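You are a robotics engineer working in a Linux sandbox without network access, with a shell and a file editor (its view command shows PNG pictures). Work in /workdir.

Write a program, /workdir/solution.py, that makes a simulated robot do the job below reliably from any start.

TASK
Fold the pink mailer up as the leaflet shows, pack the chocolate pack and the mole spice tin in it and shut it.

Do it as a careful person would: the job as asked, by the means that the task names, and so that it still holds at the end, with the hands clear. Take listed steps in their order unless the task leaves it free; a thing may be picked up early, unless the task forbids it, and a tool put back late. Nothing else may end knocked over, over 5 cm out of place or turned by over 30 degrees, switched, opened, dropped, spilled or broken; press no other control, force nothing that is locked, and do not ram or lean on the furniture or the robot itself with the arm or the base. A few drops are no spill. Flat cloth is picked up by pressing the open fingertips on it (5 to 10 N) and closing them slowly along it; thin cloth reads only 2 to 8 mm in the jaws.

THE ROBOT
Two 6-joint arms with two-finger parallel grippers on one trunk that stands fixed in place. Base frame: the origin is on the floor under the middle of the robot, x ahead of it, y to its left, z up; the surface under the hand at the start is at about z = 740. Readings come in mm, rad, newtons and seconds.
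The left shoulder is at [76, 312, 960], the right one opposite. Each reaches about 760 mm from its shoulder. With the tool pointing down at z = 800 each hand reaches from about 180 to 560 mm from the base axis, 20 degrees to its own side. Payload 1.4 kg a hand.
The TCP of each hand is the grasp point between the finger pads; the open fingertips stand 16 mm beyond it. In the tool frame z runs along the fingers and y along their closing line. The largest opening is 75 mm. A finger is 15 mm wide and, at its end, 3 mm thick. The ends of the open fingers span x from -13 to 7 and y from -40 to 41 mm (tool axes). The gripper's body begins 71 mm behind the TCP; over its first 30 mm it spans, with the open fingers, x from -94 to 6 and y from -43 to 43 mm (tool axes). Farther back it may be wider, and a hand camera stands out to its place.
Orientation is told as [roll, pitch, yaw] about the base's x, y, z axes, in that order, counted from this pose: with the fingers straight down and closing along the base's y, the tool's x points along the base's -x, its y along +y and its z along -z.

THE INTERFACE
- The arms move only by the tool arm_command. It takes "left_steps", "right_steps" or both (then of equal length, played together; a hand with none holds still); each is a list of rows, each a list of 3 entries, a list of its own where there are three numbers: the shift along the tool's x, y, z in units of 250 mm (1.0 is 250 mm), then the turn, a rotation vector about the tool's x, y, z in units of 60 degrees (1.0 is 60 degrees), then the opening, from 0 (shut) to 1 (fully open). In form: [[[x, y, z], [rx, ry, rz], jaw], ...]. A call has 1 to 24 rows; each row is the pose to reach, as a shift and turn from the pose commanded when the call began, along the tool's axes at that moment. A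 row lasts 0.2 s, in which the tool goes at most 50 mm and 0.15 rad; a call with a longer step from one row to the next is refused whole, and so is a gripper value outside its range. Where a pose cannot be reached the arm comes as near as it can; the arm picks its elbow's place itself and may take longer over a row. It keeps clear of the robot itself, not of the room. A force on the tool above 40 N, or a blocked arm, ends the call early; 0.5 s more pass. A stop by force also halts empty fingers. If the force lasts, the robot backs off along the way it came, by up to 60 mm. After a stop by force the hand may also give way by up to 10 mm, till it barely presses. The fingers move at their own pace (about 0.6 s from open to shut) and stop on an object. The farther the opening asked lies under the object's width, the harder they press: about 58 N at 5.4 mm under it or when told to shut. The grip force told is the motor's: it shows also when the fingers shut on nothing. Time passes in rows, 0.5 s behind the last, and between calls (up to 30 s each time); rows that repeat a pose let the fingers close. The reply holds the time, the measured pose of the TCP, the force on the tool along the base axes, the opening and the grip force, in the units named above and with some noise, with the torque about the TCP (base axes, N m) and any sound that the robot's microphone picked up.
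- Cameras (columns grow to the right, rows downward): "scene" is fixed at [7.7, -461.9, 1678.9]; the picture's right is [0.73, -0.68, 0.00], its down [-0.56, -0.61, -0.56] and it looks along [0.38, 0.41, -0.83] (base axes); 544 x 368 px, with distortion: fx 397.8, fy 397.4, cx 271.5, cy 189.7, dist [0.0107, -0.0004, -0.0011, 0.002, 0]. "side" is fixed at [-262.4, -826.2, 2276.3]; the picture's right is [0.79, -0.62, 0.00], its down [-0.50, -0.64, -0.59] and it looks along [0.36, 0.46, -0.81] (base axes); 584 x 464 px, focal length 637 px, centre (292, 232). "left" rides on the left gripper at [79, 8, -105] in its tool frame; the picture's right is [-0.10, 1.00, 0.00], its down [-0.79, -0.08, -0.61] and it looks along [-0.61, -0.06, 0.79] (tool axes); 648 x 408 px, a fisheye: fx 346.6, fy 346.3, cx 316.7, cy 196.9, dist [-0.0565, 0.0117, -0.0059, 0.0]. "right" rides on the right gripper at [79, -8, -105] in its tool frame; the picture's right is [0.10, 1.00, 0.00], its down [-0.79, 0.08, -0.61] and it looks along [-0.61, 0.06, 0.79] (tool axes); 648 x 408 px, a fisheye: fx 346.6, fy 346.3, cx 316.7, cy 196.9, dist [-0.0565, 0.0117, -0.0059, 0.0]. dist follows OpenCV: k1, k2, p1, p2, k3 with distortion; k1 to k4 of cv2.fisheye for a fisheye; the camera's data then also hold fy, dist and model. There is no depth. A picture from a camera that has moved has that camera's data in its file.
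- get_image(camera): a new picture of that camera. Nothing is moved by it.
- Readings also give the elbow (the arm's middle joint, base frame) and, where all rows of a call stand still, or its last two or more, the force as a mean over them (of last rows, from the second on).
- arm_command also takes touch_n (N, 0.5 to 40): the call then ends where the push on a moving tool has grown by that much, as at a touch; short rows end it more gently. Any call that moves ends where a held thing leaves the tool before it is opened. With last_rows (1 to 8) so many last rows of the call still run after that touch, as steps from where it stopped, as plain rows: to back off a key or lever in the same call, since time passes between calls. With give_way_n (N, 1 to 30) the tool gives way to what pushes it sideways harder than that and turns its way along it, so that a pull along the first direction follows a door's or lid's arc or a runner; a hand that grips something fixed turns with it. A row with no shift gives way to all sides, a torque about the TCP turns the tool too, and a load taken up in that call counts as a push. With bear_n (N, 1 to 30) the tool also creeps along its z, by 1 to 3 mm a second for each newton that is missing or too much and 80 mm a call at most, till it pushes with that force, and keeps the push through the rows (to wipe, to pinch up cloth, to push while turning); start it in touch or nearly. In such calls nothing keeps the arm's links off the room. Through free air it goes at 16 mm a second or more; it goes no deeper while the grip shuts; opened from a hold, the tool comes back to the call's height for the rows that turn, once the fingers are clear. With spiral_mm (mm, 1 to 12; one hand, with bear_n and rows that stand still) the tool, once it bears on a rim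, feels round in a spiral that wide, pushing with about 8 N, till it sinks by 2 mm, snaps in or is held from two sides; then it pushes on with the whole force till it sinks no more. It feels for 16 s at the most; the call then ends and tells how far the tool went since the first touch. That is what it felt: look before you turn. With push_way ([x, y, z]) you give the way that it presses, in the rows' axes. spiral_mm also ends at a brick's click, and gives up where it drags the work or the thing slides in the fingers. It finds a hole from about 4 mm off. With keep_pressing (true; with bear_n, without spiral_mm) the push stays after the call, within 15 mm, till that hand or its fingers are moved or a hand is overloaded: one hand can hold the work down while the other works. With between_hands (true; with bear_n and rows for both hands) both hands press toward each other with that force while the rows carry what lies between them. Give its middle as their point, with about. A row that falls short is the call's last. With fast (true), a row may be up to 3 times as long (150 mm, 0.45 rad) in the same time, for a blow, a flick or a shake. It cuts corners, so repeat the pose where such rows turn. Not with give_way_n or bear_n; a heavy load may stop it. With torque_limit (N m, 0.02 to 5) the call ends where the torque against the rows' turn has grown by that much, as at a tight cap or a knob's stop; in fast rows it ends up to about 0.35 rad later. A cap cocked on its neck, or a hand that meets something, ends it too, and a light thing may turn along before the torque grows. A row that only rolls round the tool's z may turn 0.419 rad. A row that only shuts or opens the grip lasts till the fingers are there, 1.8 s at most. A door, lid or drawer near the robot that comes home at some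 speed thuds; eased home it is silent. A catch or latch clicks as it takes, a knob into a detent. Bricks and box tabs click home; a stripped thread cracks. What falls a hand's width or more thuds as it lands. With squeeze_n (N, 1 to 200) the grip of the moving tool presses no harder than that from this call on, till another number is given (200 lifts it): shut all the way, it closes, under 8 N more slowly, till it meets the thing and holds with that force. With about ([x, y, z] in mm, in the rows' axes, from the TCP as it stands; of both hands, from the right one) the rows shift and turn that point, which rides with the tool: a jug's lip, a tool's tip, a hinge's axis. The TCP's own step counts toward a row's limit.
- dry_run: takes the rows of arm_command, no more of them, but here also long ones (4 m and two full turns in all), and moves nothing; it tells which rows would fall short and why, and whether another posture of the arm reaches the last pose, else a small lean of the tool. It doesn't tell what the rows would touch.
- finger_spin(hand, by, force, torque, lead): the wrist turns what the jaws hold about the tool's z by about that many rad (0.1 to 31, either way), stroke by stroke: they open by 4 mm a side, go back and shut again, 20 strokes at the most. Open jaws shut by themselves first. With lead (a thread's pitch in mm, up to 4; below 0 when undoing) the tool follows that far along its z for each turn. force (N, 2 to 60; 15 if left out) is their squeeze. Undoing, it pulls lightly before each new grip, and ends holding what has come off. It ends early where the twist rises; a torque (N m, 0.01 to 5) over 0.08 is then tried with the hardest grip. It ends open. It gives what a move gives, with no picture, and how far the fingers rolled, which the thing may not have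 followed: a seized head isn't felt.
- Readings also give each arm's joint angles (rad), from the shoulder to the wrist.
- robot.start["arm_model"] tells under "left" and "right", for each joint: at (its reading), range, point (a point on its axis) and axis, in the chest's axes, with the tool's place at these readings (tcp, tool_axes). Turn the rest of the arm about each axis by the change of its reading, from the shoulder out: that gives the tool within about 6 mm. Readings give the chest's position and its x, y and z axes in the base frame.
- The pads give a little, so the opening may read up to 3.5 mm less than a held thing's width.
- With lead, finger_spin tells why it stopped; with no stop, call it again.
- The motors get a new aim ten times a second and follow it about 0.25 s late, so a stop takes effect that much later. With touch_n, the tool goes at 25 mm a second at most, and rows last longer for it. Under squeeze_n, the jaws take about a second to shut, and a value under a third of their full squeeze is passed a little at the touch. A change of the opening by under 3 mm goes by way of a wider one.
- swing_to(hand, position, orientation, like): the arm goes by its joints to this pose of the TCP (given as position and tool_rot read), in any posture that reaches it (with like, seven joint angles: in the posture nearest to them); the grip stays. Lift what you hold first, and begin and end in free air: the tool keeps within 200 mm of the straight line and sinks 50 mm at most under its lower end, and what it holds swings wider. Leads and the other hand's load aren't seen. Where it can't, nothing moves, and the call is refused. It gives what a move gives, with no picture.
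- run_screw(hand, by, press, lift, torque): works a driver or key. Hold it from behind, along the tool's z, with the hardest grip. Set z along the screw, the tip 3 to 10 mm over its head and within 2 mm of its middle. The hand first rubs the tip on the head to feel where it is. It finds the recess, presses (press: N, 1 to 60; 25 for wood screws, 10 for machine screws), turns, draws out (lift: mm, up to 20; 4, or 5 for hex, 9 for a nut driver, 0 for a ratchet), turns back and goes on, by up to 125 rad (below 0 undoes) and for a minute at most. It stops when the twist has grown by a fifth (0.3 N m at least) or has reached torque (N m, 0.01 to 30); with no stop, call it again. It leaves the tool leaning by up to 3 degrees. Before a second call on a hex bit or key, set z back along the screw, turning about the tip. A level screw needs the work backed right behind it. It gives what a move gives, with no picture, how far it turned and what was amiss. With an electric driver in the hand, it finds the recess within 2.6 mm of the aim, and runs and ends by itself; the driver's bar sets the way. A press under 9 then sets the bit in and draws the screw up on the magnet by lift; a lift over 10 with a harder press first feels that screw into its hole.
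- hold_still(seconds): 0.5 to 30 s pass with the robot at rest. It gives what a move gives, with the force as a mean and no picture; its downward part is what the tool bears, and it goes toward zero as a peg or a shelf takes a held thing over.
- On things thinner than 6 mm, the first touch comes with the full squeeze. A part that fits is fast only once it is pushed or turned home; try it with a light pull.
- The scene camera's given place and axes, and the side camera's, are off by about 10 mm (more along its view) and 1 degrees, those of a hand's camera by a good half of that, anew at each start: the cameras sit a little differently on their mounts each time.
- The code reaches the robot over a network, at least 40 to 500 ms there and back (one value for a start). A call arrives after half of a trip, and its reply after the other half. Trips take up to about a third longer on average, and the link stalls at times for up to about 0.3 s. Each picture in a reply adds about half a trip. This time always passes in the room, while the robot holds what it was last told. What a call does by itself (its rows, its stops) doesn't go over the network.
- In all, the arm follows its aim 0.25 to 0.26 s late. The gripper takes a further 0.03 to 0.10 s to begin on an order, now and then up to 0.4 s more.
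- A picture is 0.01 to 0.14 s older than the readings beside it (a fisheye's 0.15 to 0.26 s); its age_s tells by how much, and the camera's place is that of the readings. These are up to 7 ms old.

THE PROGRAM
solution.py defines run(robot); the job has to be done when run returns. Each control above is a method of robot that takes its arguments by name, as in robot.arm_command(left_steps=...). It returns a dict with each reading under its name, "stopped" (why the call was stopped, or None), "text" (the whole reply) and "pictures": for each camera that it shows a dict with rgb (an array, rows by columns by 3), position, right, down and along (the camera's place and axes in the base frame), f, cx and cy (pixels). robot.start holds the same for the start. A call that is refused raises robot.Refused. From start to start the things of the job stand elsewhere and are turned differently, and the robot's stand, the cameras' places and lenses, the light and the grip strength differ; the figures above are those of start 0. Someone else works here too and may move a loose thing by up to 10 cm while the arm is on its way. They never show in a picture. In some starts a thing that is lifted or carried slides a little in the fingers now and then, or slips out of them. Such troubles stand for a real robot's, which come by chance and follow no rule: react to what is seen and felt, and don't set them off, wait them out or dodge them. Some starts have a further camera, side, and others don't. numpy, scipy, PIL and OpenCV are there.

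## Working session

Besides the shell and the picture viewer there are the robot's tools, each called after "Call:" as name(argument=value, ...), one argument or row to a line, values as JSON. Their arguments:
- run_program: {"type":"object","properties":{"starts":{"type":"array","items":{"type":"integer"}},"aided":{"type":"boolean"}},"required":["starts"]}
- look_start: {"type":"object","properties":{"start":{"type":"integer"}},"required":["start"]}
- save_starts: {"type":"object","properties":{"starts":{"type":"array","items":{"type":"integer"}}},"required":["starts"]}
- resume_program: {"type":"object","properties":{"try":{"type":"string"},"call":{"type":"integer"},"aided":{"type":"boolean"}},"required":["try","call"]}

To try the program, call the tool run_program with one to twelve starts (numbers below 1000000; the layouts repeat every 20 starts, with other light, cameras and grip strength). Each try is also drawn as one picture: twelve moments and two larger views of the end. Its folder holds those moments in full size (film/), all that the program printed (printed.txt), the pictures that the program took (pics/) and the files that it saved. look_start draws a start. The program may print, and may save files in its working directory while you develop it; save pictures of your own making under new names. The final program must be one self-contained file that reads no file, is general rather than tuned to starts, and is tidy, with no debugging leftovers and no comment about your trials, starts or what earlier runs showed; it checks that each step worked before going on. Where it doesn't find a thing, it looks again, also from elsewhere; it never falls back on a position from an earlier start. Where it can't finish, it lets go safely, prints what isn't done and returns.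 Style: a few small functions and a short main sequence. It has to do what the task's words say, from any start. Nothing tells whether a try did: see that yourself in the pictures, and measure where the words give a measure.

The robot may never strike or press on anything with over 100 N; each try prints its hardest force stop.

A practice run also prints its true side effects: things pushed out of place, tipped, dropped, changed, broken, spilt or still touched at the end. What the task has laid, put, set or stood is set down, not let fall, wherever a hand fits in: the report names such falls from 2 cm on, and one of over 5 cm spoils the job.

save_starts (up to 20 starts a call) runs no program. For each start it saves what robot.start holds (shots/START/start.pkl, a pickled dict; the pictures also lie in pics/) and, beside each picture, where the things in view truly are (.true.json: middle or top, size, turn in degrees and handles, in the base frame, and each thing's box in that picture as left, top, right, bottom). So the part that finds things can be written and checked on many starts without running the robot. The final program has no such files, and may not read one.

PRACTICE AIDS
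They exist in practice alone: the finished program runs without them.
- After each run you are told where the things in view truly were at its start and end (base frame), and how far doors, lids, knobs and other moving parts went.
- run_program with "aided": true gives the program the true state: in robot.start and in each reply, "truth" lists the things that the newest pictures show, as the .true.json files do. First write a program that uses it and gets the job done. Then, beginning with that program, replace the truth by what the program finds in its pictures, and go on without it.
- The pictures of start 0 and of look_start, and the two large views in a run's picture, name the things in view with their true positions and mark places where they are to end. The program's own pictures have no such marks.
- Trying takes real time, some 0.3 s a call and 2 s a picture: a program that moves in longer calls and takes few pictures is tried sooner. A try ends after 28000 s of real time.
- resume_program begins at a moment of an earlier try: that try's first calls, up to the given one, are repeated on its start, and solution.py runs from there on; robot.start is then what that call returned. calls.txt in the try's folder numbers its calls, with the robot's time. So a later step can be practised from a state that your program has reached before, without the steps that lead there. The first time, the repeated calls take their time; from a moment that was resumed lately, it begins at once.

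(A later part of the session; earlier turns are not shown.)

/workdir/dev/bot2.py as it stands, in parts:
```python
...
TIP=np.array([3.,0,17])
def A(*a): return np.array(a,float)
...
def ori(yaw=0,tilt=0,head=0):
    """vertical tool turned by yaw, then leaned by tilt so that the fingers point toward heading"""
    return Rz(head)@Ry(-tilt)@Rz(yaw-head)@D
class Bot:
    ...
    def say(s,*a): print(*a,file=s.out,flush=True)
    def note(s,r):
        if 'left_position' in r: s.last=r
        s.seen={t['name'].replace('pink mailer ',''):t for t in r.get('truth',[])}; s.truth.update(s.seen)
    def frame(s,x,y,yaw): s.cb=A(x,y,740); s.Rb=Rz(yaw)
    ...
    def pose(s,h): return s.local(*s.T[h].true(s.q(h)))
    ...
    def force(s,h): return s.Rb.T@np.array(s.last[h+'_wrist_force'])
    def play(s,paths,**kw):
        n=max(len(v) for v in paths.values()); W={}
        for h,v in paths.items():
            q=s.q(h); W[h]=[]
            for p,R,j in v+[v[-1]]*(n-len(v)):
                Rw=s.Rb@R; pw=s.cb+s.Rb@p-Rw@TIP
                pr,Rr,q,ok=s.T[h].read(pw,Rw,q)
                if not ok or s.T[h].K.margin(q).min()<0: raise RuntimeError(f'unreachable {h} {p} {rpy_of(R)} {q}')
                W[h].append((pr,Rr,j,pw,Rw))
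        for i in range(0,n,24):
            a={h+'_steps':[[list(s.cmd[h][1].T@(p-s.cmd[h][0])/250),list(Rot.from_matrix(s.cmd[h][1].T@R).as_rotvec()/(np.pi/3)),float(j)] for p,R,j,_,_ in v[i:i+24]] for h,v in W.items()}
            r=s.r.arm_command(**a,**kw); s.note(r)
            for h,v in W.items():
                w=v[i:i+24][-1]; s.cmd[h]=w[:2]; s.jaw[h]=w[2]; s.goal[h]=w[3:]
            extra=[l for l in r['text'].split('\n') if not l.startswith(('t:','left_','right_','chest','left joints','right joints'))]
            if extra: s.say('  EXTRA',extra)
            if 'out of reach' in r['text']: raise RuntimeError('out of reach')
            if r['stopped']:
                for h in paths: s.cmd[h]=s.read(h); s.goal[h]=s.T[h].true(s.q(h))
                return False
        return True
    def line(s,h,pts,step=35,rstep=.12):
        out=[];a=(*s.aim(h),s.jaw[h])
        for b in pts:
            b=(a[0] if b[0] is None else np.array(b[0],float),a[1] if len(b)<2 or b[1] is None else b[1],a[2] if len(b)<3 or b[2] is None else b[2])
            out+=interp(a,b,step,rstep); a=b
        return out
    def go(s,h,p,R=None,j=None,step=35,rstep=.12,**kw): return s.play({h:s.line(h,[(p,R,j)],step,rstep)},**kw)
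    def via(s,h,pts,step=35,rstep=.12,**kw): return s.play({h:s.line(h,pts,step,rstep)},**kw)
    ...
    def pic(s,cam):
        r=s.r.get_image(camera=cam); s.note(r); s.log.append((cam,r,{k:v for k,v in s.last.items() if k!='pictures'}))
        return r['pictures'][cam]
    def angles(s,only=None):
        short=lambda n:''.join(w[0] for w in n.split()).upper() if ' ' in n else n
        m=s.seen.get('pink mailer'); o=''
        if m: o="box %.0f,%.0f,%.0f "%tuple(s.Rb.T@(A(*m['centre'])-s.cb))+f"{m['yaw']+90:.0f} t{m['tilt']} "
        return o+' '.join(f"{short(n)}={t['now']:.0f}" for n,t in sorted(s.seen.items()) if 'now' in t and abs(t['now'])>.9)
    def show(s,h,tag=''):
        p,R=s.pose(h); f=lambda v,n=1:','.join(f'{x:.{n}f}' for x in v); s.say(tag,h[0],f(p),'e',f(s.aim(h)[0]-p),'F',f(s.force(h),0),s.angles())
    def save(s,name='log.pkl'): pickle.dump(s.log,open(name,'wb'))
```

Call:
run_program(
  starts=[0],
  aided=true,
)

```text
start 0: the program ran to its end; ended at 23 s after 13 calls; force stops 0; side effects: gift box is still touched; gift box right inner is still touched; picture: runs/008_start0/film.png
truly, at the start (base frame, mm): pink mailer middle [318.0, 10.0, 741.0], turned -92.0 degrees; chocolate pack middle [591.0, 195.0, 750.0], turned -7.0 degrees; pink mailer inside top [322.0, 10.0, 743.0], turned -92.0 degrees; mole spice tin middle [509.0, -191.0, 750.0], turned -144.0 degrees; masa trough middle [531.0, -632.0, 752.0], turned -82.0 degrees; pink mailer left inner wall middle [323.0, 199.0, 741.0], turned to -0.0 degrees (shut 90.0, open 0.0); pink mailer right inner wall middle [313.0, -179.0, 741.0], turned to -0.0 degrees (shut 90.0, open 0.0); crank grip middle [705.0, -535.0, 767.0], turned -90.0 degrees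; pink mailer left wall top middle [323.0, 165.0, 741.0], turned to -0.0 degrees (shut 90.0, open 0.0); pink mailer right wall top middle [314.0, -145.0, 741.0], turned to -0.0 degrees (shut 90.0, open 0.0); pink mailer left outer wall middle [322.0, 130.0, 741.0], turned to -0.0 degrees (shut 90.0, open 0.0)
truly, at the end (base frame, mm): pink mailer middle [318.0, 10.0, 741.0], turned -92.0 degrees; chocolate pack middle [591.0, 195.0, 750.0], turned -7.0 degrees; pink mailer inside top [322.0, 10.0, 743.0], turned -92.0 degrees; mole spice tin middle [509.0, -191.0, 750.0], turned -144.0 degrees; pink mailer right inner wall middle [313.0, -179.0, 747.0], turned to 0.7 degrees (shut 90.0, open 0.0); pink mailer right wall top middle [314.0, -145.0, 744.0], turned to 0.9 degrees (shut 90.0, open 0.0); pink mailer left outer wall middle [322.0, 130.0, 741.0], turned to 0.0 degrees (shut 90.0, open 0.0); pink mailer right outer wall middle [315.0, -110.0, 743.0], turned to 2.4 degrees (shut 90.0, open 0.0); pink mailer left back ear middle [403.0, 115.0, 741.0], turned to 0.0 degrees (shut 90.0, open 0.0); pink mailer left wall top middle [322.0, 165.0, 742.0], turned to -0.0 degrees (shut 90.0, open 0.0); pink mailer left front ear middle [240.0, 120.0, 741.0], turned to 0.0 degrees (shut 90.0, open 0.0); pink mailer back wall middle [401.0, 8.0, 741.0], turned to 0.0 degrees (shut 90.0, open 0.0); pink mailer right back ear middle [397.0, -100.0, 742.0], turned to 0.0 degrees (shut 90.0, open 0.0); pink mailer front wall middle [236.0, 12.0, 741.0], turned to 0.0 degrees (shut 90.0, open 0.0); pink mailer left inner wall middle [323.0, 199.0, 742.0], turned to -0.0 degrees (shut 90.0, open 0.0); pink mailer right front ear middle [234.0, -95.0, 742.0], turned to -0.0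 degrees (shut 90.0, open 0.0)
truly, parts that move: pink mailer left inner wall turns from 90 (shut) to 0 (open) degrees: -0 at the start, -0 to -0 on the way, -0 at the end; pink mailer right inner wall turns from 90 (shut) to 0 (open) degrees: -0 at the start, -0 to 0.7 on the way, 0.7 at the end; pink mailer left wall top turns from 90 (shut) to 0 (open) degrees: -0 at the start, -0 to -0 on the way, -0 at the end; pink mailer right wall top turns from 90 (shut) to 0 (open) degrees: -0 at the start, -0 to 0.9 on the way, 0.9 at the end; pink mailer left outer wall turns from 90 (shut) to 0 (open) degrees: -0 at the start, -0 to -0 on the way, 0 at the end; pink mailer left back ear turns from 90 (shut) to 0 (open) degrees: 0 at the start, 0 to 0 on the way, 0 at the end; pink mailer left front ear turns from 90 (shut) to 0 (open) degrees: -0 at the start, -0 to -0 on the way, 0 at the end; pink mailer back wall turns from 90 (shut) to 0 (open) degrees: -0 at the start, -0 to -0 on the way, 0 at the end
```

```bash
cd /workdir; cat $(ls -d runs/* | tail -1)/out.txt
```

```text
press l -1.5,49.0,2.4 e 1.5,1.0,-3.4 F -2,2,7 box -0,-0,1 -2 t0 
lean 15
[  25.82 -229.09    3.45] [-0.19 -0.41  1.3 ]
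[  25.12 -229.24    1.1 ] [-0.25 -1.71  2.6 ]
[  24.81 -229.24    0.62] [-1.48 -0.75  8.9 ]
[  24.5  -227.48    0.13] [ 0.63 -4.28  4.2 ] box -0,-0,1 -2 t0 
[  24.   -218.24    1.34] [-2.53 -2.38  1.9 ] box -0,-0,1 -2 t0 
[  23.99 -217.86    2.15] [ 0.97 -2.27 -1.7 ] box -0,-0,1 -2 t0 
[  24.17 -218.31    4.38] [ 0.44 -1.39 -2.4 ] box -0,-0,1 -2 t0 ROW=1
[  24.23 -218.09    8.65] [ 2.25  1.47 -1.9 ] box -0,-0,1 -2 t0 ROW=2
```

```bash
cd /workdir; cat > solution.py <<'EOF'
import sys; sys.path.insert(0,'/workdir/dev')
from bot2 import *
def run(robot):
    b=Bot(robot,pickle.load(open('/workdir/dev/cal0.pkl','rb'))); b.frame(318.3,10,-1.8)
    h='left'
    b.via(h,[((0,50,60),ori(0,25,-90),0),((0,50,10),)]); b.go(h,(0,50,-1),step=3); b.show(h,'press')
    h='right'
    for lean in (20,12,30):
        R=ori(0,lean,90)
        b.via(h,[(A(25,-235,60),R,0),(A(25,-228,6),)]); b.say('lean',lean)
        for v,z in ((-226,1),(-214,1),(-213,5),(-213,12)):
            b.go(h,A(25,v,z),step=2); b.show(h)
        if b.seen['right outer wall']['now']>1.5: break
        b.go(h,A(25,-235,10))
    else: return
    b.go(h,(25,-195,12),step=3); b.show(h)
    b.go(h,(25,-170,12),step=5); b.show(h)
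    b.go(h,(25,-140,20),ori(0,40,90),step=5); b.show(h)
    b.go(h,(25,-240,20)); b.show(h,'released')
    b.pic('left'); b.pic('side')
    for v,z in ((-125,25),(-105,35),(-92,45),(-70,45)):
        b.via(h,[((25,-200,6),),((25,-140,10),)]); b.go(h,(25,v,z),step=8); b.show(h); b.pic('side')
        b.note(robot.hold_still(seconds=2)); b.show(h)
        b.go(h,(25,-220,15)); b.show(h,'released')
    b.note(robot.hold_still(seconds=20)); b.show(h); b.pic('side')
    b.save()
EOF
```

```text
(no output)
```

Call:
run_program(
  starts=[0],
  aided=true,
)

```text
start 0: the program ran to its end; ended at 95 s after 41 calls; force stops 1, the hardest at 50 N; side effects: gift box is still touched; picture: runs/009_start0/film.png
truly, at the start (base frame, mm): pink mailer middle [318.0, 10.0, 741.0], turned -92.0 degrees; chocolate pack middle [591.0, 195.0, 750.0], turned -7.0 degrees; pink mailer inside top [322.0, 10.0, 743.0], turned -92.0 degrees; mole spice tin middle [509.0, -191.0, 750.0], turned -144.0 degrees; masa trough middle [531.0, -632.0, 752.0], turned -82.0 degrees; pink mailer left inner wall middle [323.0, 199.0, 741.0], turned to -0.0 degrees (shut 90.0, open 0.0); pink mailer right inner wall middle [313.0, -179.0, 741.0], turned to -0.0 degrees (shut 90.0, open 0.0); crank grip middle [705.0, -535.0, 767.0], turned -90.0 degrees; pink mailer left wall top middle [323.0, 165.0, 741.0], turned to -0.0 degrees (shut 90.0, open 0.0); pink mailer right wall top middle [314.0, -145.0, 741.0], turned to -0.0 degrees (shut 90.0, open 0.0); pink mailer left outer wall middle [322.0, 130.0, 741.0], turned to -0.0 degrees (shut 90.0, open 0.0)
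truly, at the end (base frame, mm): pink mailer middle [315.0, 37.0, 741.0], turned -90.0 degrees; chocolate pack middle [591.0, 195.0, 750.0], turned -7.0 degrees; pink mailer inside top [319.0, 37.0, 743.0], turned -90.0 degrees; mole spice tin middle [509.0, -191.0, 750.0], turned -144.0 degrees; pink mailer right inner wall middle [314.0, -152.0, 742.0], turned to 0.1 degrees (shut 90.0, open 0.0); pink mailer left outer wall middle [316.0, 157.0, 742.0], turned to 0.0 degrees (shut 90.0, open 0.0); pink mailer back wall middle [398.0, 36.0, 742.0], turned to 0.0 degrees (shut 90.0, open 0.0); pink mailer front wall middle [232.0, 37.0, 742.0], turned to 0.3 degrees (shut 90.0, open 0.0); pink mailer right wall top middle [314.0, -118.0, 742.0], turned to 0.1 degrees (shut 90.0, open 0.0); pink mailer left back ear middle [398.0, 144.0, 742.0], turned to 0.5 degrees (shut 90.0, open 0.0); pink mailer left front ear middle [235.0, 145.0, 742.0], turned to 0.5 degrees (shut 90.0, open 0.0); pink mailer left wall top middle [317.0, 192.0, 742.0], turned to 0.0 degrees (shut 90.0, open 0.0); pink mailer right outer wall middle [314.0, -83.0, 741.0], turned to -0.0 degrees (shut 90.0, open 0.0); pink mailer right back ear middle [396.0, -72.0, 742.0], turned to 0.4 degrees (shut 90.0, open 0.0); pink mailer left inner wall middle [317.0, 225.0, 742.0], turned to 0.0 degrees (shut 90.0, open 0.0); pink mailer lid middle [480.0, 35.0, 742.0], turned to -0.0 degrees (shut 90.0, open 0.0)
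truly, parts that move: pink mailer left inner wall turns from 90 (shut) to 0 (open) degrees: -0 at the start, -0 to -0 on the way, 0 at the end; pink mailer right inner wall turns from 90 (shut) to 0 (open) degrees: -0 at the start, -0 to 3.3 on the way, 0.1 at the end; pink mailer left wall top turns from 90 (shut) to 0 (open) degrees: -0 at the start, -0 to -0 on the way, 0 at the end; pink mailer right wall top turns from 90 (shut) to 0 (open) degrees: -0 at the start, -0 to 2.7 on the way, 0.1 at the end; pink mailer left outer wall turns from 90 (shut) to 0 (open) degrees: -0 at the start, -0 to 0.1 on the way, 0 at the end; pink mailer left back ear turns from 90 (shut) to 0 (open) degrees: 0 at the start, 0 to 0.6 on the way, 0.5 at the end; pink mailer left front ear turns from 90 (shut) to 0 (open) degrees: -0 at the start, -0 to 0.5 on the way, 0.5 at the end; pink mailer back wall turns from 90 (shut) to 0 (open) degrees: -0 at the start, -0 to -0 on the way, 0 at the end
```

```bash
cd /workdir; cat $(ls -d runs/* | tail -1)/out.txt
```

```text
press l -2.0,48.4,2.4 e 2.0,1.6,-3.4 F -3,2,7 box -0,-0,1 -2 t0 
lean 20
 r 25.0,-227.3,2.0 e -0.0,1.3,-1.0 F -1,-0,1 box -0,-0,1 -2 t0 
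 r 24.4,-222.0,1.2 e 0.6,8.0,-0.2 F 1,-7,8 box -0,-0,1 -2 t0 
 r 24.0,-220.2,2.6 e 1.0,7.2,2.4 F 0,-3,-2 box -0,-0,1 -2 t0 
 r 24.6,-215.5,10.8 e 0.4,2.5,1.2 F -0,-1,-3 box -0,-0,1 -2 t0 
lean 12
 r 23.8,-226.8,1.9 e 1.2,0.8,-0.9 F -4,-1,1 box -0,-0,1 -2 t0 
 r 23.2,-220.6,1.2 e 1.8,6.6,-0.2 F 2,-5,5 box -0,-0,1 -2 t0 
 r 23.1,-220.2,2.2 e 1.9,7.2,2.8 F 1,-2,-2 box -0,-0,1 -2 t0 
 r 23.1,-220.3,9.2 e 1.9,7.3,2.8 F 0,-2,-2 box -0,-0,1 -2 t0 ROW=2
 r 23.2,-215.8,9.3 e 1.8,20.8,2.7 F -2,-8,2 box -0,2,1 -1 t0 RIW=2 ROW=2 RWT=2
 r 23.0,-207.0,8.2 e 2.0,37.0,3.8 F 2,-13,2 box -1,9,1 -1 t0 RIW=3 RWT=3
  EXTRA ['stops so far: 1, the hardest at 50 N', 'stopped in row 7 (right hand): the force on the tool passed its limit at 50 N (the readings are from after the stop); the commanded pose is now the measured one']
 r 19.7,-202.5,1.2 e 0.0,0.0,0.0 F -2,-2,6 box -4,28,2 -1 t0 
  EXTRA ['stops so far: 1, the hardest at 50 N']
released r 25.6,-236.4,15.9 e -0.6,-3.6,4.1 F -0,0,-2 box -4,28,1 -1 t0 
  EXTRA ['stops so far: 1, the hardest at 50 N']
  EXTRA ['stops so far: 1, the hardest at 50 N']
 r 26.7,-120.3,25.5 e -1.7,-4.7,-0.5 F 0,-1,-2 box -4,28,1 -1 t0 
 r 26.9,-120.2,25.7 e -1.9,-4.8,-0.7 F 1,-0,-2 box -4,28,1 -1 t0 
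  EXTRA ['stops so far: 1, the hardest at 50 N']
released r 25.6,-217.5,16.5 e -0.6,-2.5,-1.5 F -3,1,1 box -4,28,1 -1 t0 
  EXTRA ['stops so far: 1, the hardest at 50 N']
  EXTRA ['stops so far: 1, the hardest at 50 N']
 r 26.7,-101.3,35.6 e -1.7,-3.7,-0.6 F -1,-1,-1 box -4,27,1 -1 t0 
 r 27.0,-101.4,36.0 e -2.0,-3.6,-1.0 F 2,1,-2 box -4,27,1 -1 t0 
  EXTRA ['stops so far: 1, the hardest at 50 N']
released r 23.3,-218.2,13.9 e 1.7,-1.8,1.1 F 2,0,-1 box -4,27,1 -1 t0 
  EXTRA ['stops so far: 1, the hardest at 50 N']
  EXTRA ['stops so far: 1, the hardest at 50 N']
 r 27.7,-89.2,46.8 e -2.7,-2.8,-1.8 F 1,-1,-1 box -4,27,1 -1 t0 
 r 27.9,-89.0,47.0 e -2.9,-3.0,-2.0 F 1,-0,-2 box -4,27,1 -1 t0 
  EXTRA ['stops so far: 1, the hardest at 50 N']
released r 27.6,-216.4,15.2 e -2.6,-3.6,-0.2 F 0,0,2 box -4,27,1 -1 t0 
  EXTRA ['stops so far: 1, the hardest at 50 N']
  EXTRA ['stops so far: 1, the hardest at 50 N']
 r 27.7,-66.5,47.9 e -2.7,-3.5,-2.9 F -2,-2,-1 box -4,27,1 -1 t0 
 r 27.8,-66.3,47.9 e -2.8,-3.7,-2.9 F -0,-2,-0 box -4,27,1 -1 t0 
  EXTRA ['stops so far: 1, the hardest at 50 N']
released r 27.9,-217.0,13.8 e -2.9,-3.0,1.2 F 1,1,0 box -4,27,1 -1 t0 
 r 27.0,-217.3,13.3 e -2.0,-2.7,1.7 F -0,-1,-0 box -4,27,1 0 t0 
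```

```bash
cd /workdir
sed -i "s/'left joints','right joints'))/'left joints','right joints','stops so far'))/" dev/bot2.py
cat > solution.py <<'EOF'
import sys; sys.path.insert(0,'/workdir/dev')
from bot2 import *
def run(robot):
    b=Bot(robot,pickle.load(open('/workdir/dev/cal0.pkl','rb'))); b.frame(318.3,10,-1.8)
    h='left'
    b.via(h,[((80,50,60),ori(0,30,-90),0),((80,50,10),)]); b.go(h,(80,50,-1),step=3)
    h='right'
    for lean in (55,40,25):
        R=ori(0,lean,90); o=R@A(0,37.5,0); z0=3*np.sin(np.radians(lean))-1
        b.via(h,[(A(75,-150,40)+o,R,1),(A(75,-140,8)+o,)]); b.say('lean',lean)
        for v,z in ((-139,0),(-126,0),(-126,5),(-125,10)):
            b.go(h,A(75,v,z0+z)+o,step=2); b.say((b.pose(h)[0]-o).round(1),b.force(h).round(),b.angles())
        if b.seen['right back ear']['now']>3: break
        b.go(h,A(75,-145,10)+o)
    else: return
    b.pic('right')
    def at(a,r=38): a=np.radians(a); return A(75,-85-r*np.cos(a)-2*np.sin(a),1.5+r*np.sin(a)-2*np.cos(a))+o
    prev=15
    for a in (30,60,90,120,150):
        b.via(h,[(at(x),) for x in np.arange(prev,a+1,5)]); b.say(a,(b.pose(h)[0]-o).round(1),b.force(h).round(),b.angles())
        if a==30: continue
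        b.via(h,[(at(x),) for x in np.arange(a,max(a-70,10)-1,-10)]); prev=max(a-70,10); b.say('  released',b.angles())
    b.note(robot.hold_still(seconds=20)); b.say(b.angles()); b.pic('right')
    b.save()
EOF
```

```text
(no output)
```

Call:
run_program(
  starts=[0],
  aided=true,
)

```text
start 0: the program ran to its end; ended at 68 s after 19 calls; force stops 0; side effects: gift box back is still touched; picture: runs/010_start0/film.png
truly, at the start (base frame, mm): pink mailer middle [318.0, 10.0, 741.0], turned -92.0 degrees; chocolate pack middle [591.0, 195.0, 750.0], turned -7.0 degrees; pink mailer inside top [322.0, 10.0, 743.0], turned -92.0 degrees; mole spice tin middle [509.0, -191.0, 750.0], turned -144.0 degrees; masa trough middle [531.0, -632.0, 752.0], turned -82.0 degrees; pink mailer left inner wall middle [323.0, 199.0, 741.0], turned to -0.0 degrees (shut 90.0, open 0.0); pink mailer right inner wall middle [313.0, -179.0, 741.0], turned to -0.0 degrees (shut 90.0, open 0.0); crank grip middle [705.0, -535.0, 767.0], turned -90.0 degrees; pink mailer left wall top middle [323.0, 165.0, 741.0], turned to -0.0 degrees (shut 90.0, open 0.0); pink mailer right wall top middle [314.0, -145.0, 741.0], turned to -0.0 degrees (shut 90.0, open 0.0); pink mailer left outer wall middle [322.0, 130.0, 741.0], turned to -0.0 degrees (shut 90.0, open 0.0)
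truly, at the end (base frame, mm): pink mailer middle [319.0, 29.0, 742.0], turned -93.0 degrees; chocolate pack middle [591.0, 195.0, 750.0], turned -7.0 degrees; pink mailer inside top [323.0, 29.0, 743.0], turned -93.0 degrees; mole spice tin middle [509.0, -191.0, 750.0], turned -144.0 degrees; pink mailer back wall middle [402.0, 25.0, 741.0], turned to -0.0 degrees (shut 90.0, open 0.0); pink mailer right back ear middle [395.0, -81.0, 750.0], turned to 23.4 degrees (shut 90.0, open 0.0); pink mailer left back ear middle [405.0, 132.0, 742.0], turned to 0.1 degrees (shut 90.0, open 0.0); pink mailer lid middle [483.0, 21.0, 741.0], turned to 0.0 degrees (shut 90.0, open 0.0); pink mailer left lid wing middle [488.0, 121.0, 742.0], turned to 0.1 degrees (shut 90.0, open 0.0); pink mailer right lid wing middle [478.0, -79.0, 742.0], turned to 0.1 degrees (shut 90.0, open 0.0); pink mailer right outer wall middle [313.0, -91.0, 742.0], turned to 0.0 degrees (shut 90.0, open 0.0); pink mailer left outer wall middle [325.0, 149.0, 742.0], turned to 0.0 degrees (shut 90.0, open 0.0); pink mailer right wall top middle [311.0, -126.0, 742.0], turned to -0.0 degrees (shut 90.0, open 0.0); pink mailer left wall top middle [326.0, 184.0, 742.0], turned to -0.0 degrees (shut 90.0, open 0.0); pink mailer right inner wall middle [310.0, -160.0, 742.0], turned to -0.0 degrees (shut 90.0, open 0.0); pink mailer tuck flap middle [561.0, 17.0, 742.0], turned to -0.0 degrees (shut 90.0, open 0.0)
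truly, parts that move: pink mailer left inner wall turns from 90 (shut) to 0 (open) degrees: -0 at the start, -0 to -0 on the way, -0 at the end; pink mailer right inner wall turns from 90 (shut) to 0 (open) degrees: -0 at the start, -0 to -0 on the way, -0 at the end; pink mailer left wall top turns from 90 (shut) to 0 (open) degrees: -0 at the start, -0 to -0 on the way, -0 at the end; pink mailer right wall top turns from 90 (shut) to 0 (open) degrees: -0 at the start, -0 to -0 on the way, -0 at the end; pink mailer left outer wall turns from 90 (shut) to 0 (open) degrees: -0 at the start, -0 to -0 on the way, 0 at the end; pink mailer left back ear turns from 90 (shut) to 0 (open) degrees: 0 at the start, 0 to 0.1 on the way, 0.1 at the end; pink mailer back wall turns from 90 (shut) to 0 (open) degrees: -0 at the start, -0 to -0 on the way, -0 at the end; pink mailer left lid wing turns from 90 (shut) to 0 (open) degrees: 0 at the start, 0 to 0.1 on the way, 0.1 at the end
```

```bash
cd /workdir; cat $(ls -d runs/* | tail -1)/out.txt
```

```text
lean 55
[  75.1 -139.8    2.1] [-1. -1.  4.] box -0,-0,2 -2 t0 
[  75.4 -130.2    2.2] [  3. -10.   5.] box -0,1,2 -2 t0 
[  75.7 -130.4    2.6] [ 2. -5. -2.] box -0,1,1 -2 t0 
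[  75.7 -129.7    6. ] [ 1. -5. -2.] box -0,1,2 -2 t0 RBE=4
30 [  75.3 -126.6    9.9] [ 3. -7. -1.] box 1,2,2 -2 t0 RBE=9
60 [  75.4 -118.9   21.7] [  0. -12.   2.] box 1,4,2 -2 t0 RBE=25
  released box 1,4,2 -2 t0 RBE=1
90 [ 73.6 -97.5  34.2] [  1. -11.   8.] box 0,19,2 -3 t0 RBE=44
  released box 0,20,2 -3 t0 RBE=23
120 [ 75.3 -67.6  36.1] [ 0. -1.  1.] box 0,20,2 -3 t0 RBE=23
  released box 0,19,2 -3 t0 RBE=23
150 [ 73.8 -54.3  24. ] [-3. -2.  1.] box 0,19,2 -3 t0 RBE=23
  released box 0,19,2 -3 t0 RBE=23
box 0,19,2 -3 t0 RBE=23
```

```bash
cd /workdir
cat > solution.py <<'EOF'
import sys; sys.path.insert(0,'/workdir/dev')
from bot2 import *
def run(robot):
    b=Bot(robot,pickle.load(open('/workdir/dev/cal0.pkl','rb'))); b.frame(318.3,10,-1.8)
    h='left'
    b.via(h,[((80,50,60),ori(0,30,-90),0),((80,50,10),)]); b.go(h,(80,50,-2),step=3)
    h='right'
    lean=40; R=ori(0,lean,90); o=R@A(0,37.5,0)
    def at(a,r,t=0): a=np.radians(a); return A(75,-85-r*np.cos(a)-t*np.sin(a),1.5+r*np.sin(a)-t*np.cos(a))+o
    def say(t): b.say(t,(b.pose(h)[0]-o).round(1),b.force(h).round(),b.angles())
    b.via(h,[(A(75,-150,40)+o,R,1),(A(75,-140,8)+o,)])
    b.via(h,[(A(75,-138,1.5)+o,),(A(75,-127,1.5)+o,)],step=2); say('edge')
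    for a in (20,40,60):
        b.via(h,[(at(x,42),) for x in np.arange(a-16,a+1,4)]); say(a)
    b.via(h,[(at(60,60),),(at(15,60),)]); say('off'); b.pic('right')
    prev=20
    for a in (70,90,110,130,150):
        b.via(h,[(at(x,33,2),) for x in np.arange(prev,a+1,5)]); say(a)
        b.via(h,[(at(x,33,2),) for x in np.arange(a,a-51,-10)]); prev=a-50; say('  released')
    b.note(robot.hold_still(seconds=30)); say('30s'); b.pic('right')
    b.note(robot.hold_still(seconds=30)); say('60s')
    b.save()
EOF
```

```text
(no output)
```

Call:
run_program(
  starts=[0],
  aided=true,
)

```text
start 0: the program ran to its end; ended at 113 s after 22 calls; force stops 0; side effects: gift box back is still touched; picture: runs/011_start0/film.png
truly, at the start (base frame, mm): pink mailer middle [318.0, 10.0, 741.0], turned -92.0 degrees; chocolate pack middle [591.0, 195.0, 750.0], turned -7.0 degrees; pink mailer inside top [322.0, 10.0, 743.0], turned -92.0 degrees; mole spice tin middle [509.0, -191.0, 750.0], turned -144.0 degrees; masa trough middle [531.0, -632.0, 752.0], turned -82.0 degrees; pink mailer left inner wall middle [323.0, 199.0, 741.0], turned to -0.0 degrees (shut 90.0, open 0.0); pink mailer right inner wall middle [313.0, -179.0, 741.0], turned to -0.0 degrees (shut 90.0, open 0.0); crank grip middle [705.0, -535.0, 767.0], turned -90.0 degrees; pink mailer left wall top middle [323.0, 165.0, 741.0], turned to -0.0 degrees (shut 90.0, open 0.0); pink mailer right wall top middle [314.0, -145.0, 741.0], turned to -0.0 degrees (shut 90.0, open 0.0); pink mailer left outer wall middle [322.0, 130.0, 741.0], turned to -0.0 degrees (shut 90.0, open 0.0)
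truly, at the end (base frame, mm): pink mailer middle [318.0, 10.0, 742.0], turned -92.0 degrees; chocolate pack middle [591.0, 195.0, 750.0], turned -7.0 degrees; pink mailer inside top [322.0, 10.0, 743.0], turned -92.0 degrees; mole spice tin middle [509.0, -191.0, 750.0], turned -144.0 degrees; pink mailer left back ear middle [403.0, 115.0, 742.0], turned to 0.0 degrees (shut 90.0, open 0.0); pink mailer back wall middle [401.0, 7.0, 741.0], turned to -0.0 degrees (shut 90.0, open 0.0); pink mailer right back ear middle [397.0, -100.0, 742.0], turned to 0.5 degrees (shut 90.0, open 0.0); pink mailer left lid wing middle [485.0, 105.0, 742.0], turned to 0.1 degrees (shut 90.0, open 0.0); pink mailer lid middle [483.0, 5.0, 741.0], turned to 0.0 degrees (shut 90.0, open 0.0); pink mailer left outer wall middle [322.0, 130.0, 742.0], turned to 0.0 degrees (shut 90.0, open 0.0); pink mailer right lid wing middle [480.0, -95.0, 742.0], turned to 0.0 degrees (shut 90.0, open 0.0); pink mailer right outer wall middle [315.0, -110.0, 742.0], turned to -0.0 degrees (shut 90.0, open 0.0); pink mailer left wall top middle [323.0, 164.0, 742.0], turned to -0.0 degrees (shut 90.0, open 0.0); pink mailer right wall top middle [314.0, -145.0, 742.0], turned to -0.0 degrees (shut 90.0, open 0.0); pink mailer left inner wall middle [324.0, 198.0, 742.0], turned to -0.0 degrees (shut 90.0, open 0.0); pink mailer right inner wall middle [313.0, -179.0, 742.0], turned to -0.0 degrees (shut 90.0, open 0.0)
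truly, parts that move: pink mailer left inner wall turns from 90 (shut) to 0 (open) degrees: -0 at the start, -0 to -0 on the way, -0 at the end; pink mailer right inner wall turns from 90 (shut) to 0 (open) degrees: -0 at the start, -0 to -0 on the way, -0 at the end; pink mailer left wall top turns from 90 (shut) to 0 (open) degrees: -0 at the start, -0 to -0 on the way, -0 at the end; pink mailer right wall top turns from 90 (shut) to 0 (open) degrees: -0 at the start, -0 to -0 on the way, -0 at the end; pink mailer left outer wall turns from 90 (shut) to 0 (open) degrees: -0 at the start, -0 to -0 on the way, 0 at the end; pink mailer left back ear turns from 90 (shut) to 0 (open) degrees: 0 at the start, 0 to 0 on the way, 0 at the end; pink mailer back wall turns from 90 (shut) to 0 (open) degrees: -0 at the start, -0 to -0 on the way, -0 at the end; pink mailer left lid wing turns from 90 (shut) to 0 (open) degrees: 0 at the start, 0 to 0.1 on the way, 0.1 at the end
```

```bash
cd /workdir; cat $(ls -d runs/* | tail -1)/out.txt
```

```text
edge [  74.8 -130.8    1.7] [-2. -7.  6.] box -0,-0,2 -2 t0 
20 [  75.6 -126.9   12.8] [ 2. -0. -2.] box -0,-0,2 -2 t0 
40 [  75.4 -119.2   26.3] [ 1. -1. -2.] box -0,-0,2 -2 t0 
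60 [  74.7 -106.7   36.6] [ 1. -0. -2.] box -0,-0,2 -2 t0 
off [  76.2 -143.8   18.4] [-1.  1.  2.] box -0,-0,2 -2 t0 
70 [ 73.8 -98.8  31.3] [ 0. -0. -1.] box -0,-0,2 -2 t0 
  released [  74.6 -118.    11.8] [-0. -0.  2.] box -0,-0,2 -2 t0 
90 [ 74.2 -87.5  34.2] [-1. -0. -2.] box -0,-0,2 -2 t0 
  released [  75.7 -112.3   21.2] [-0.  1.  1.] box -0,-0,2 -2 t0 
110 [ 73.1 -76.3  34.4] [-4. -1.  1.] box -0,-0,2 -2 t0 
  released [  76.1 -102.7   29.1] [1. 1. 0.] box -0,-0,2 -2 t0 
130 [ 75.1 -65.9  29.1] [0. 1. 2.] box -0,-0,2 -2 t0 
  released [ 75.7 -92.9  32.1] [ 1.  0. -2.] box -0,-0,2 -2 t0 
150 [ 73.5 -58.   20.9] [-0. -1.  2.] box -0,-0,2 -2 t0 
  released [ 75.3 -81.2  32.5] [ 3.  1. -3.] box -0,-0,2 -2 t0 
30s [ 75.5 -81.9  33.5] [ 1.  0. -2.] box -0,-0,2 -2 t0 
60s [ 75.4 -81.8  34. ] [ 0.  1. -0.] box -0,-0,2 -2 t0 
```

```bash
cd /workdir; cat > solution.py <<'EOF'
import sys; sys.path.insert(0,'/workdir/dev')
from bot2 import *
def run(robot):
    b=Bot(robot,pickle.load(open('/workdir/dev/cal0.pkl','rb'))); b.frame(318.3,10,-1.8)
    h='left'
    b.via(h,[((80,50,60),ori(0,30,-90),0),((80,50,10),)]); b.go(h,(80,50,-3),step=3)
    h='right'
    for lean in (8,18,30,42,55,65):
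      for pre,st in ((4,1.5),(7,1.5),(7,4),(10,1.5)):
        R=ori(0,lean,90); o=R@A(0,37.5,0); z0=2.3*np.sin(np.radians(lean))
        dv=(b.Rb.T@(A(*b.truth['right back ear']['pivot'])-b.cb))[1]+85; e=-132+dv
        P=lambda v,z:A(75,e+v,z0+z)+o
        if (pre,st)==(4,1.5): b.go(h,P(-15,20),R,1)
        b.play({h:b.line(h,[(P(-6,5),R,1),(P(-5,-.5),),(P(-3,-.5),),(P(0,-.5),),(P(pre/2,-.5),),(P(pre,-.5),)])})
        p1=b.pose(h)[0]-P(0,0); f1=b.force(h)
        b.go(h,P(pre+.5,11),step=st); p2=b.pose(h)[0]-P(0,0)
        b.say(lean,pre,st,'dv %.0f'%dv,p1[1:].round(1),f1[1:].round(),p2[1:].round(1),b.force(h)[1:].round(),b.seen['right back ear']['now'])
        b.go(h,P(-10,12))
EOF
```

```text
(no output)
```

Call:
run_program(
  starts=[0],
  aided=true,
)

```text
start 0: the program ran to its end; ended at 151 s after 80 calls; force stops 0; side effects: gift box back is still touched; picture: runs/012_start0/film.png
truly, at the start (base frame, mm): pink mailer middle [318.0, 10.0, 741.0], turned -92.0 degrees; chocolate pack middle [591.0, 195.0, 750.0], turned -7.0 degrees; pink mailer inside top [322.0, 10.0, 743.0], turned -92.0 degrees; mole spice tin middle [509.0, -191.0, 750.0], turned -144.0 degrees; masa trough middle [531.0, -632.0, 752.0], turned -82.0 degrees; pink mailer left inner wall middle [323.0, 199.0, 741.0], turned to -0.0 degrees (shut 90.0, open 0.0); pink mailer right inner wall middle [313.0, -179.0, 741.0], turned to -0.0 degrees (shut 90.0, open 0.0); crank grip middle [705.0, -535.0, 767.0], turned -90.0 degrees; pink mailer left wall top middle [323.0, 165.0, 741.0], turned to -0.0 degrees (shut 90.0, open 0.0); pink mailer right wall top middle [314.0, -145.0, 741.0], turned to -0.0 degrees (shut 90.0, open 0.0); pink mailer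 left outer wall middle [322.0, 130.0, 741.0], turned to -0.0 degrees (shut 90.0, open 0.0)
truly, at the end (base frame, mm): pink mailer middle [318.0, 13.0, 742.0], turned -93.0 degrees; chocolate pack middle [591.0, 195.0, 750.0], turned -7.0 degrees; pink mailer inside top [322.0, 13.0, 743.0], turned -93.0 degrees; mole spice tin middle [513.0, -188.0, 750.0], turned -146.0 degrees; pink mailer left back ear middle [404.0, 117.0, 742.0], turned to 0.1 degrees (shut 90.0, open 0.0); pink mailer back wall middle [401.0, 9.0, 741.0], turned to 0.0 degrees (shut 90.0, open 0.0); pink mailer right back ear middle [394.0, -98.0, 742.0], turned to 1.1 degrees (shut 90.0, open 0.0); pink mailer left lid wing middle [486.0, 106.0, 742.0], turned to 0.1 degrees (shut 90.0, open 0.0); pink mailer right wall top middle [311.0, -142.0, 742.0], turned to -0.0 degrees (shut 90.0, open 0.0); pink mailer right outer wall middle [312.0, -107.0, 742.0], turned to 0.0 degrees (shut 90.0, open 0.0); pink mailer lid middle [482.0, 6.0, 741.0], turned to 0.0 degrees (shut 90.0, open 0.0); pink mailer left outer wall middle [323.0, 133.0, 742.0], turned to 0.0 degrees (shut 90.0, open 0.0); pink mailer right lid wing middle [477.0, -94.0, 742.0], turned to 0.0 degrees (shut 90.0, open 0.0); pink mailer right inner wall middle [309.0, -176.0, 742.0], turned to -0.0 degrees (shut 90.0, open 0.0); pink mailer left wall top middle [325.0, 168.0, 742.0], turned to -0.0 degrees (shut 90.0, open 0.0); pink mailer left inner wall middle [326.0, 202.0, 742.0], turned to -0.0 degrees (shut 90.0, open 0.0)
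truly, parts that move: pink mailer left inner wall turns from 90 (shut) to 0 (open) degrees: -0 at the start, -0 to -0 on the way, -0 at the end; pink mailer right inner wall turns from 90 (shut) to 0 (open) degrees: -0 at the start, -0 to -0 on the way, -0 at the end; pink mailer left wall top turns from 90 (shut) to 0 (open) degrees: -0 at the start, -0 to -0 on the way, -0 at the end; pink mailer right wall top turns from 90 (shut) to 0 (open) degrees: -0 at the start, -0 to -0 on the way, -0 at the end; pink mailer left outer wall turns from 90 (shut) to 0 (open) degrees: -0 at the start, -0 to -0 on the way, 0 at the end; pink mailer left back ear turns from 90 (shut) to 0 (open) degrees: 0 at the start, 0 to 0.1 on the way, 0.1 at the end; pink mailer back wall turns from 90 (shut) to 0 (open) degrees: -0 at the start, -0 to -0 on the way, 0 at the end; pink mailer left lid wing turns from 90 (shut) to 0 (open) degrees: 0 at the start, 0 to 0.1 on the way, 0.1 at the end
```

```bash
cd /workdir; cat $(ls -d runs/* | tail -1)/out.txt
```

```text
8 4 1.5 dv 1 [-0.1  0.9] [-4.  1.] [1.7 9. ] [ 0. -3.] 0.9
8 7 1.5 dv -0 [-1.1 -0.2] [-5.  4.] [1.5 7.3] [-1. -2.] 7.8
8 7 4 dv -0 [1.  0.3] [-3.  1.] [3.8 8.6] [ 1. -2.] 0.8
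8 10 1.5 dv -0 [ 1.5 -0.3] [-6.  2.] [2.2 7.2] [-3. -2.] 8.7
18 4 1.5 dv -0 [-5.4 -0.9] [-6.  6.] [1.5 8.5] [-0. -2.] 0.0
18 7 1.5 dv -0 [0.6 0. ] [-5.  3.] [2.9 7.6] [ 0. -2.] 0.5
18 7 4 dv -0 [-3.9 -0.9] [-5.  6.] [4.1 7.9] [-1. -1.] 1.2
18 10 1.5 dv -0 [-0.8 -1. ] [-6.  5.] [1.3 5.2] [-3. -3.] 7.0
30 4 1.5 dv -0 [-4.  -0.6] [-7.  9.] [2.2 7.4] [-1. -2.] 0.0
30 7 1.5 dv -1 [-3.1 -1.2] [-10.  12.] [4.9 8. ] [ 0. -1.] 0.0
30 7 4 dv -1 [-4.  -1.1] [-9. 11.] [4.  7.8] [-0. -2.] 0.0
30 10 1.5 dv -1 [-3.8 -1.8] [-10.  12.] [6.6 8.1] [ 0. -1.] 0.4
42 4 1.5 dv -1 [-1. -0.] [-4.  5.] [2.4 7.7] [ 1. -2.] 0.0
42 7 1.5 dv -1 [-3.  -0.8] [-14.  15.] [4.5 7.2] [-1. -2.] 0.5
42 7 4 dv -1 [2.1 0.2] [-7.  8.] [5.4 8.2] [-0. -2.] 0.8
42 10 1.5 dv -0 [-1.  -0.9] [-15.  14.] [7.1 7.3] [-1. -2.] 0.6
55 4 1.5 dv -0 [0.2 0.4] [-8.  4.] [1.  5.2] [-3. -3.] 5.9
55 7 1.5 dv -0 [ 1.4 -0.1] [-13.   9.] [1.8 3.6] [-4. -2.] 3.7
55 7 4 dv -0 [ 1.3 -0. ] [-13.  10.] [1.5 2.6] [-5. -2.] 2.9
55 10 1.5 dv -0 [ 2.6 -0.1] [-16.  10.] [3.  1.2] [-7. -3.] 1.2
65 4 1.5 dv 1 [-0.1  0.3] [-11.   4.] [0.8 4. ] [-6. -2.] 5.0
65 7 1.5 dv 1 [ 1.6 -0.2] [-15.   8.] [2.4 3.2] [-7. -3.] 3.7
65 7 4 dv 2 [ 1.1 -0.1] [-16.   6.] [1.8 2.5] [-8. -2.] 2.9
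65 10 1.5 dv 2 [ 2.8 -0.1] [-17.   7.] [3.6 1.5] [-9. -4.] 1.7
```

```bash
cd /workdir
cat > solution.py <<'EOF'
import sys; sys.path.insert(0,'/workdir/dev')
from bot2 import *
def run(robot):
    b=Bot(robot,pickle.load(open('/workdir/dev/cal0.pkl','rb'))); b.frame(318.3,10,-1.8)
    h='left'
    b.via(h,[((80,50,60),ori(0,30,-90),0),((80,50,10),)]); b.go(h,(80,50,-3),step=3)
    h='right'
    lean=55; R=ori(0,lean,90); o=R@A(0,37.5,0)
    def at(a,r,t=0): a=np.radians(a); return A(75,-85-r*np.cos(a)-t*np.sin(a),1.5+r*np.sin(a)-t*np.cos(a))+o
    def say(t): b.say(t,(b.pose(h)[0]-o).round(1),b.force(h).round(),b.seen['right back ear']['now'],b.angles())
    b.via(h,[(A(75,-150,40)+o,R,1),(A(75,-140,8)+o,)])
    b.via(h,[(A(75,-137,1.5)+o,),(A(75,-128,1.5)+o,)],step=2); say('edge')
    for a in (20,40,60):
        b.via(h,[(at(x,43.5),) for x in np.arange(a-17.5,a+1,2.5)]); say(a)
    b.via(h,[(at(60,60),),(at(15,60),)]); say('off')
    prev=20
    for a in (70,90,110,130,150):
        b.via(h,[(at(x,33,2),) for x in np.arange(prev,a+1,5)]); say(a)
        b.via(h,[(at(x,33,2),) for x in np.arange(a,a-51,-10)]); prev=a-50; say('  released')
        if a==110:
            b.note(robot.hold_still(seconds=20)); say('  20s free')
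            b.via(h,[(at(x,33,2),) for x in np.arange(prev,a+1,5)]); say(a); b.note(robot.hold_still(seconds=15)); say('held 15s')
            b.via(h,[(at(x,33,2),) for x in np.arange(a,a-51,-10)]); say('  released')
    b.note(robot.hold_still(seconds=30)); say('30s'); b.pic('right')
    b.save()
EOF
```

```text
(no output)
```

Call:
run_program(
  starts=[0],
  aided=true,
)

```text
start 0: the program ran to its end; ended at 126 s after 24 calls; force stops 0; side effects: gift box back is still touched; gift box right back ear is still touched; picture: runs/013_start0/film.png
truly, at the start (base frame, mm): pink mailer middle [318.0, 10.0, 741.0], turned -92.0 degrees; chocolate pack middle [591.0, 195.0, 750.0], turned -7.0 degrees; pink mailer inside top [322.0, 10.0, 743.0], turned -92.0 degrees; mole spice tin middle [509.0, -191.0, 750.0], turned -144.0 degrees; masa trough middle [531.0, -632.0, 752.0], turned -82.0 degrees; pink mailer left inner wall middle [323.0, 199.0, 741.0], turned to -0.0 degrees (shut 90.0, open 0.0); pink mailer right inner wall middle [313.0, -179.0, 741.0], turned to -0.0 degrees (shut 90.0, open 0.0); crank grip middle [705.0, -535.0, 767.0], turned -90.0 degrees; pink mailer left wall top middle [323.0, 165.0, 741.0], turned to -0.0 degrees (shut 90.0, open 0.0); pink mailer right wall top middle [314.0, -145.0, 741.0], turned to -0.0 degrees (shut 90.0, open 0.0); pink mailer left outer wall middle [322.0, 130.0, 741.0], turned to -0.0 degrees (shut 90.0, open 0.0)
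truly, at the end (base frame, mm): pink mailer middle [319.0, 10.0, 742.0], turned -92.0 degrees; chocolate pack middle [591.0, 195.0, 750.0], turned -7.0 degrees; pink mailer inside top [323.0, 9.0, 743.0], turned -92.0 degrees; mole spice tin middle [509.0, -191.0, 750.0], turned -144.0 degrees; pink mailer right back ear middle [398.0, -73.0, 764.0], turned to 102.8 degrees (shut 90.0, open 0.0); pink mailer left back ear middle [403.0, 115.0, 742.0], turned to 0.1 degrees (shut 90.0, open 0.0); pink mailer back wall middle [402.0, 7.0, 741.0], turned to -0.0 degrees (shut 90.0, open 0.0); pink mailer left lid wing middle [486.0, 105.0, 742.0], turned to 0.1 degrees (shut 90.0, open 0.0); pink mailer lid middle [483.0, 5.0, 741.0], turned to 0.0 degrees (shut 90.0, open 0.0); pink mailer left outer wall middle [322.0, 130.0, 742.0], turned to 0.0 degrees (shut 90.0, open 0.0); pink mailer right lid wing middle [480.0, -95.0, 742.0], turned to 0.1 degrees (shut 90.0, open 0.0); pink mailer right outer wall middle [315.0, -110.0, 742.0], turned to -0.0 degrees (shut 90.0, open 0.0); pink mailer left wall top middle [323.0, 164.0, 742.0], turned to -0.0 degrees (shut 90.0, open 0.0); pink mailer right wall top middle [314.0, -145.0, 742.0], turned to -0.0 degrees (shut 90.0, open 0.0); pink mailer left inner wall middle [324.0, 198.0, 742.0], turned to -0.0 degrees (shut 90.0, open 0.0); pink mailer right inner wall middle [313.0, -179.0, 742.0], turned to 0.0 degrees (shut 90.0, open 0.0)
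truly, parts that move: pink mailer left inner wall turns from 90 (shut) to 0 (open) degrees: -0 at the start, -0 to -0 on the way, -0 at the end; pink mailer right inner wall turns from 90 (shut) to 0 (open) degrees: -0 at the start, -0 to -0 on the way, 0 at the end; pink mailer left wall top turns from 90 (shut) to 0 (open) degrees: -0 at the start, -0 to -0 on the way, -0 at the end; pink mailer right wall top turns from 90 (shut) to 0 (open) degrees: -0 at the start, -0 to -0 on the way, -0 at the end; pink mailer left outer wall turns from 90 (shut) to 0 (open) degrees: -0 at the start, -0 to -0 on the way, 0 at the end; pink mailer left back ear turns from 90 (shut) to 0 (open) degrees: 0 at the start, 0 to 0.1 on the way, 0.1 at the end; pink mailer back wall turns from 90 (shut) to 0 (open) degrees: -0 at the start, -0 to -0 on the way, -0 at the end; pink mailer left lid wing turns from 90 (shut) to 0 (open) degrees: 0 at the start, 0 to 0.1 on the way, 0.1 at the end
```

```bash
cd /workdir; cat $(ls -d runs/* | tail -1)/out.txt
```

```text
edge [  75.7 -131.9    2.4] [ 3. -9.  6.] -0.0 box -0,-0,2 -2 t0 
20 [  76.  -130.7   10.6] [ 1. -4. -4.] 9.4 box -0,-0,2 -2 t0 RBE=9
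40 [  75.6 -125.5   22.3] [ 0. -5. -2.] 24.4 box -0,-0,2 -2 t0 RBE=24
60 [  75.6 -114.3   35.8] [  1. -10.   6.] 45.7 box -0,1,2 -2 t0 RBE=46
off [  75.9 -143.2   17.9] [-1.  1.  2.] 19.0 box -0,1,2 -2 t0 RBE=19
70 [  74.3 -101.6   28. ] [ 3. -2. -2.] 59.2 box -0,-0,2 -2 t0 RBE=59
  released [  74.2 -117.9   10.6] [-1. -0.  2.] 28.3 box 1,0,2 -2 t0 RBE=28
90 [ 73.7 -90.1  30.7] [ 1. -2. -3.] 81.9 box 1,0,2 -2 t0 RBE=82
  released [  76.  -112.2   20.3] [-1.  1.  2.] 40.6 box 1,0,2 -2 t0 RBE=41
110 [ 73.9 -78.2  31.5] [-3. -2.  2.] 105.1 box 1,0,2 -2 t0 RBE=105
  released [  76.4 -103.3   29.1] [-1.  1.  2.] 62.4 box 1,0,2 -2 t0 RBE=62
  20s free [  76.  -103.4   28.7] [-0. -0.  0.] 61.5 box 1,0,2 -2 t0 RBE=62
110 [ 73.6 -78.   32.4] [-2. -2.  1.] 106.0 box 1,0,2 -2 t0 RBE=106
held 15s [ 73.7 -77.7  32.3] [-0. -2.  1.] 107.0 box 1,0,2 -2 t0 RBE=107
  released [  76.8 -103.4   28.9] [-0.  0.  2.] 63.1 box 1,0,2 -2 t0 RBE=63
130 [ 73.6 -66.4  27.8] [ 3. -1. -0.] 129.1 box 1,0,2 -2 t0 RBE=129
  released [ 75.1 -93.3  31.7] [ 2.  1. -0.] 81.6 box 1,0,2 -2 t0 RBE=82
150 [ 74.  -58.   19.8] [-4. -2.  3.] 150.8 box 1,0,2 -2 t0 RBE=151
  released [ 75.3 -81.1  32.6] [ 2.  1. -2.] 104.4 box 1,0,2 -2 t0 RBE=104
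30s [ 74.9 -81.6  32.8] [ 1.  1. -0.] 102.8 box 1,0,2 -2 t0 RBE=103
```

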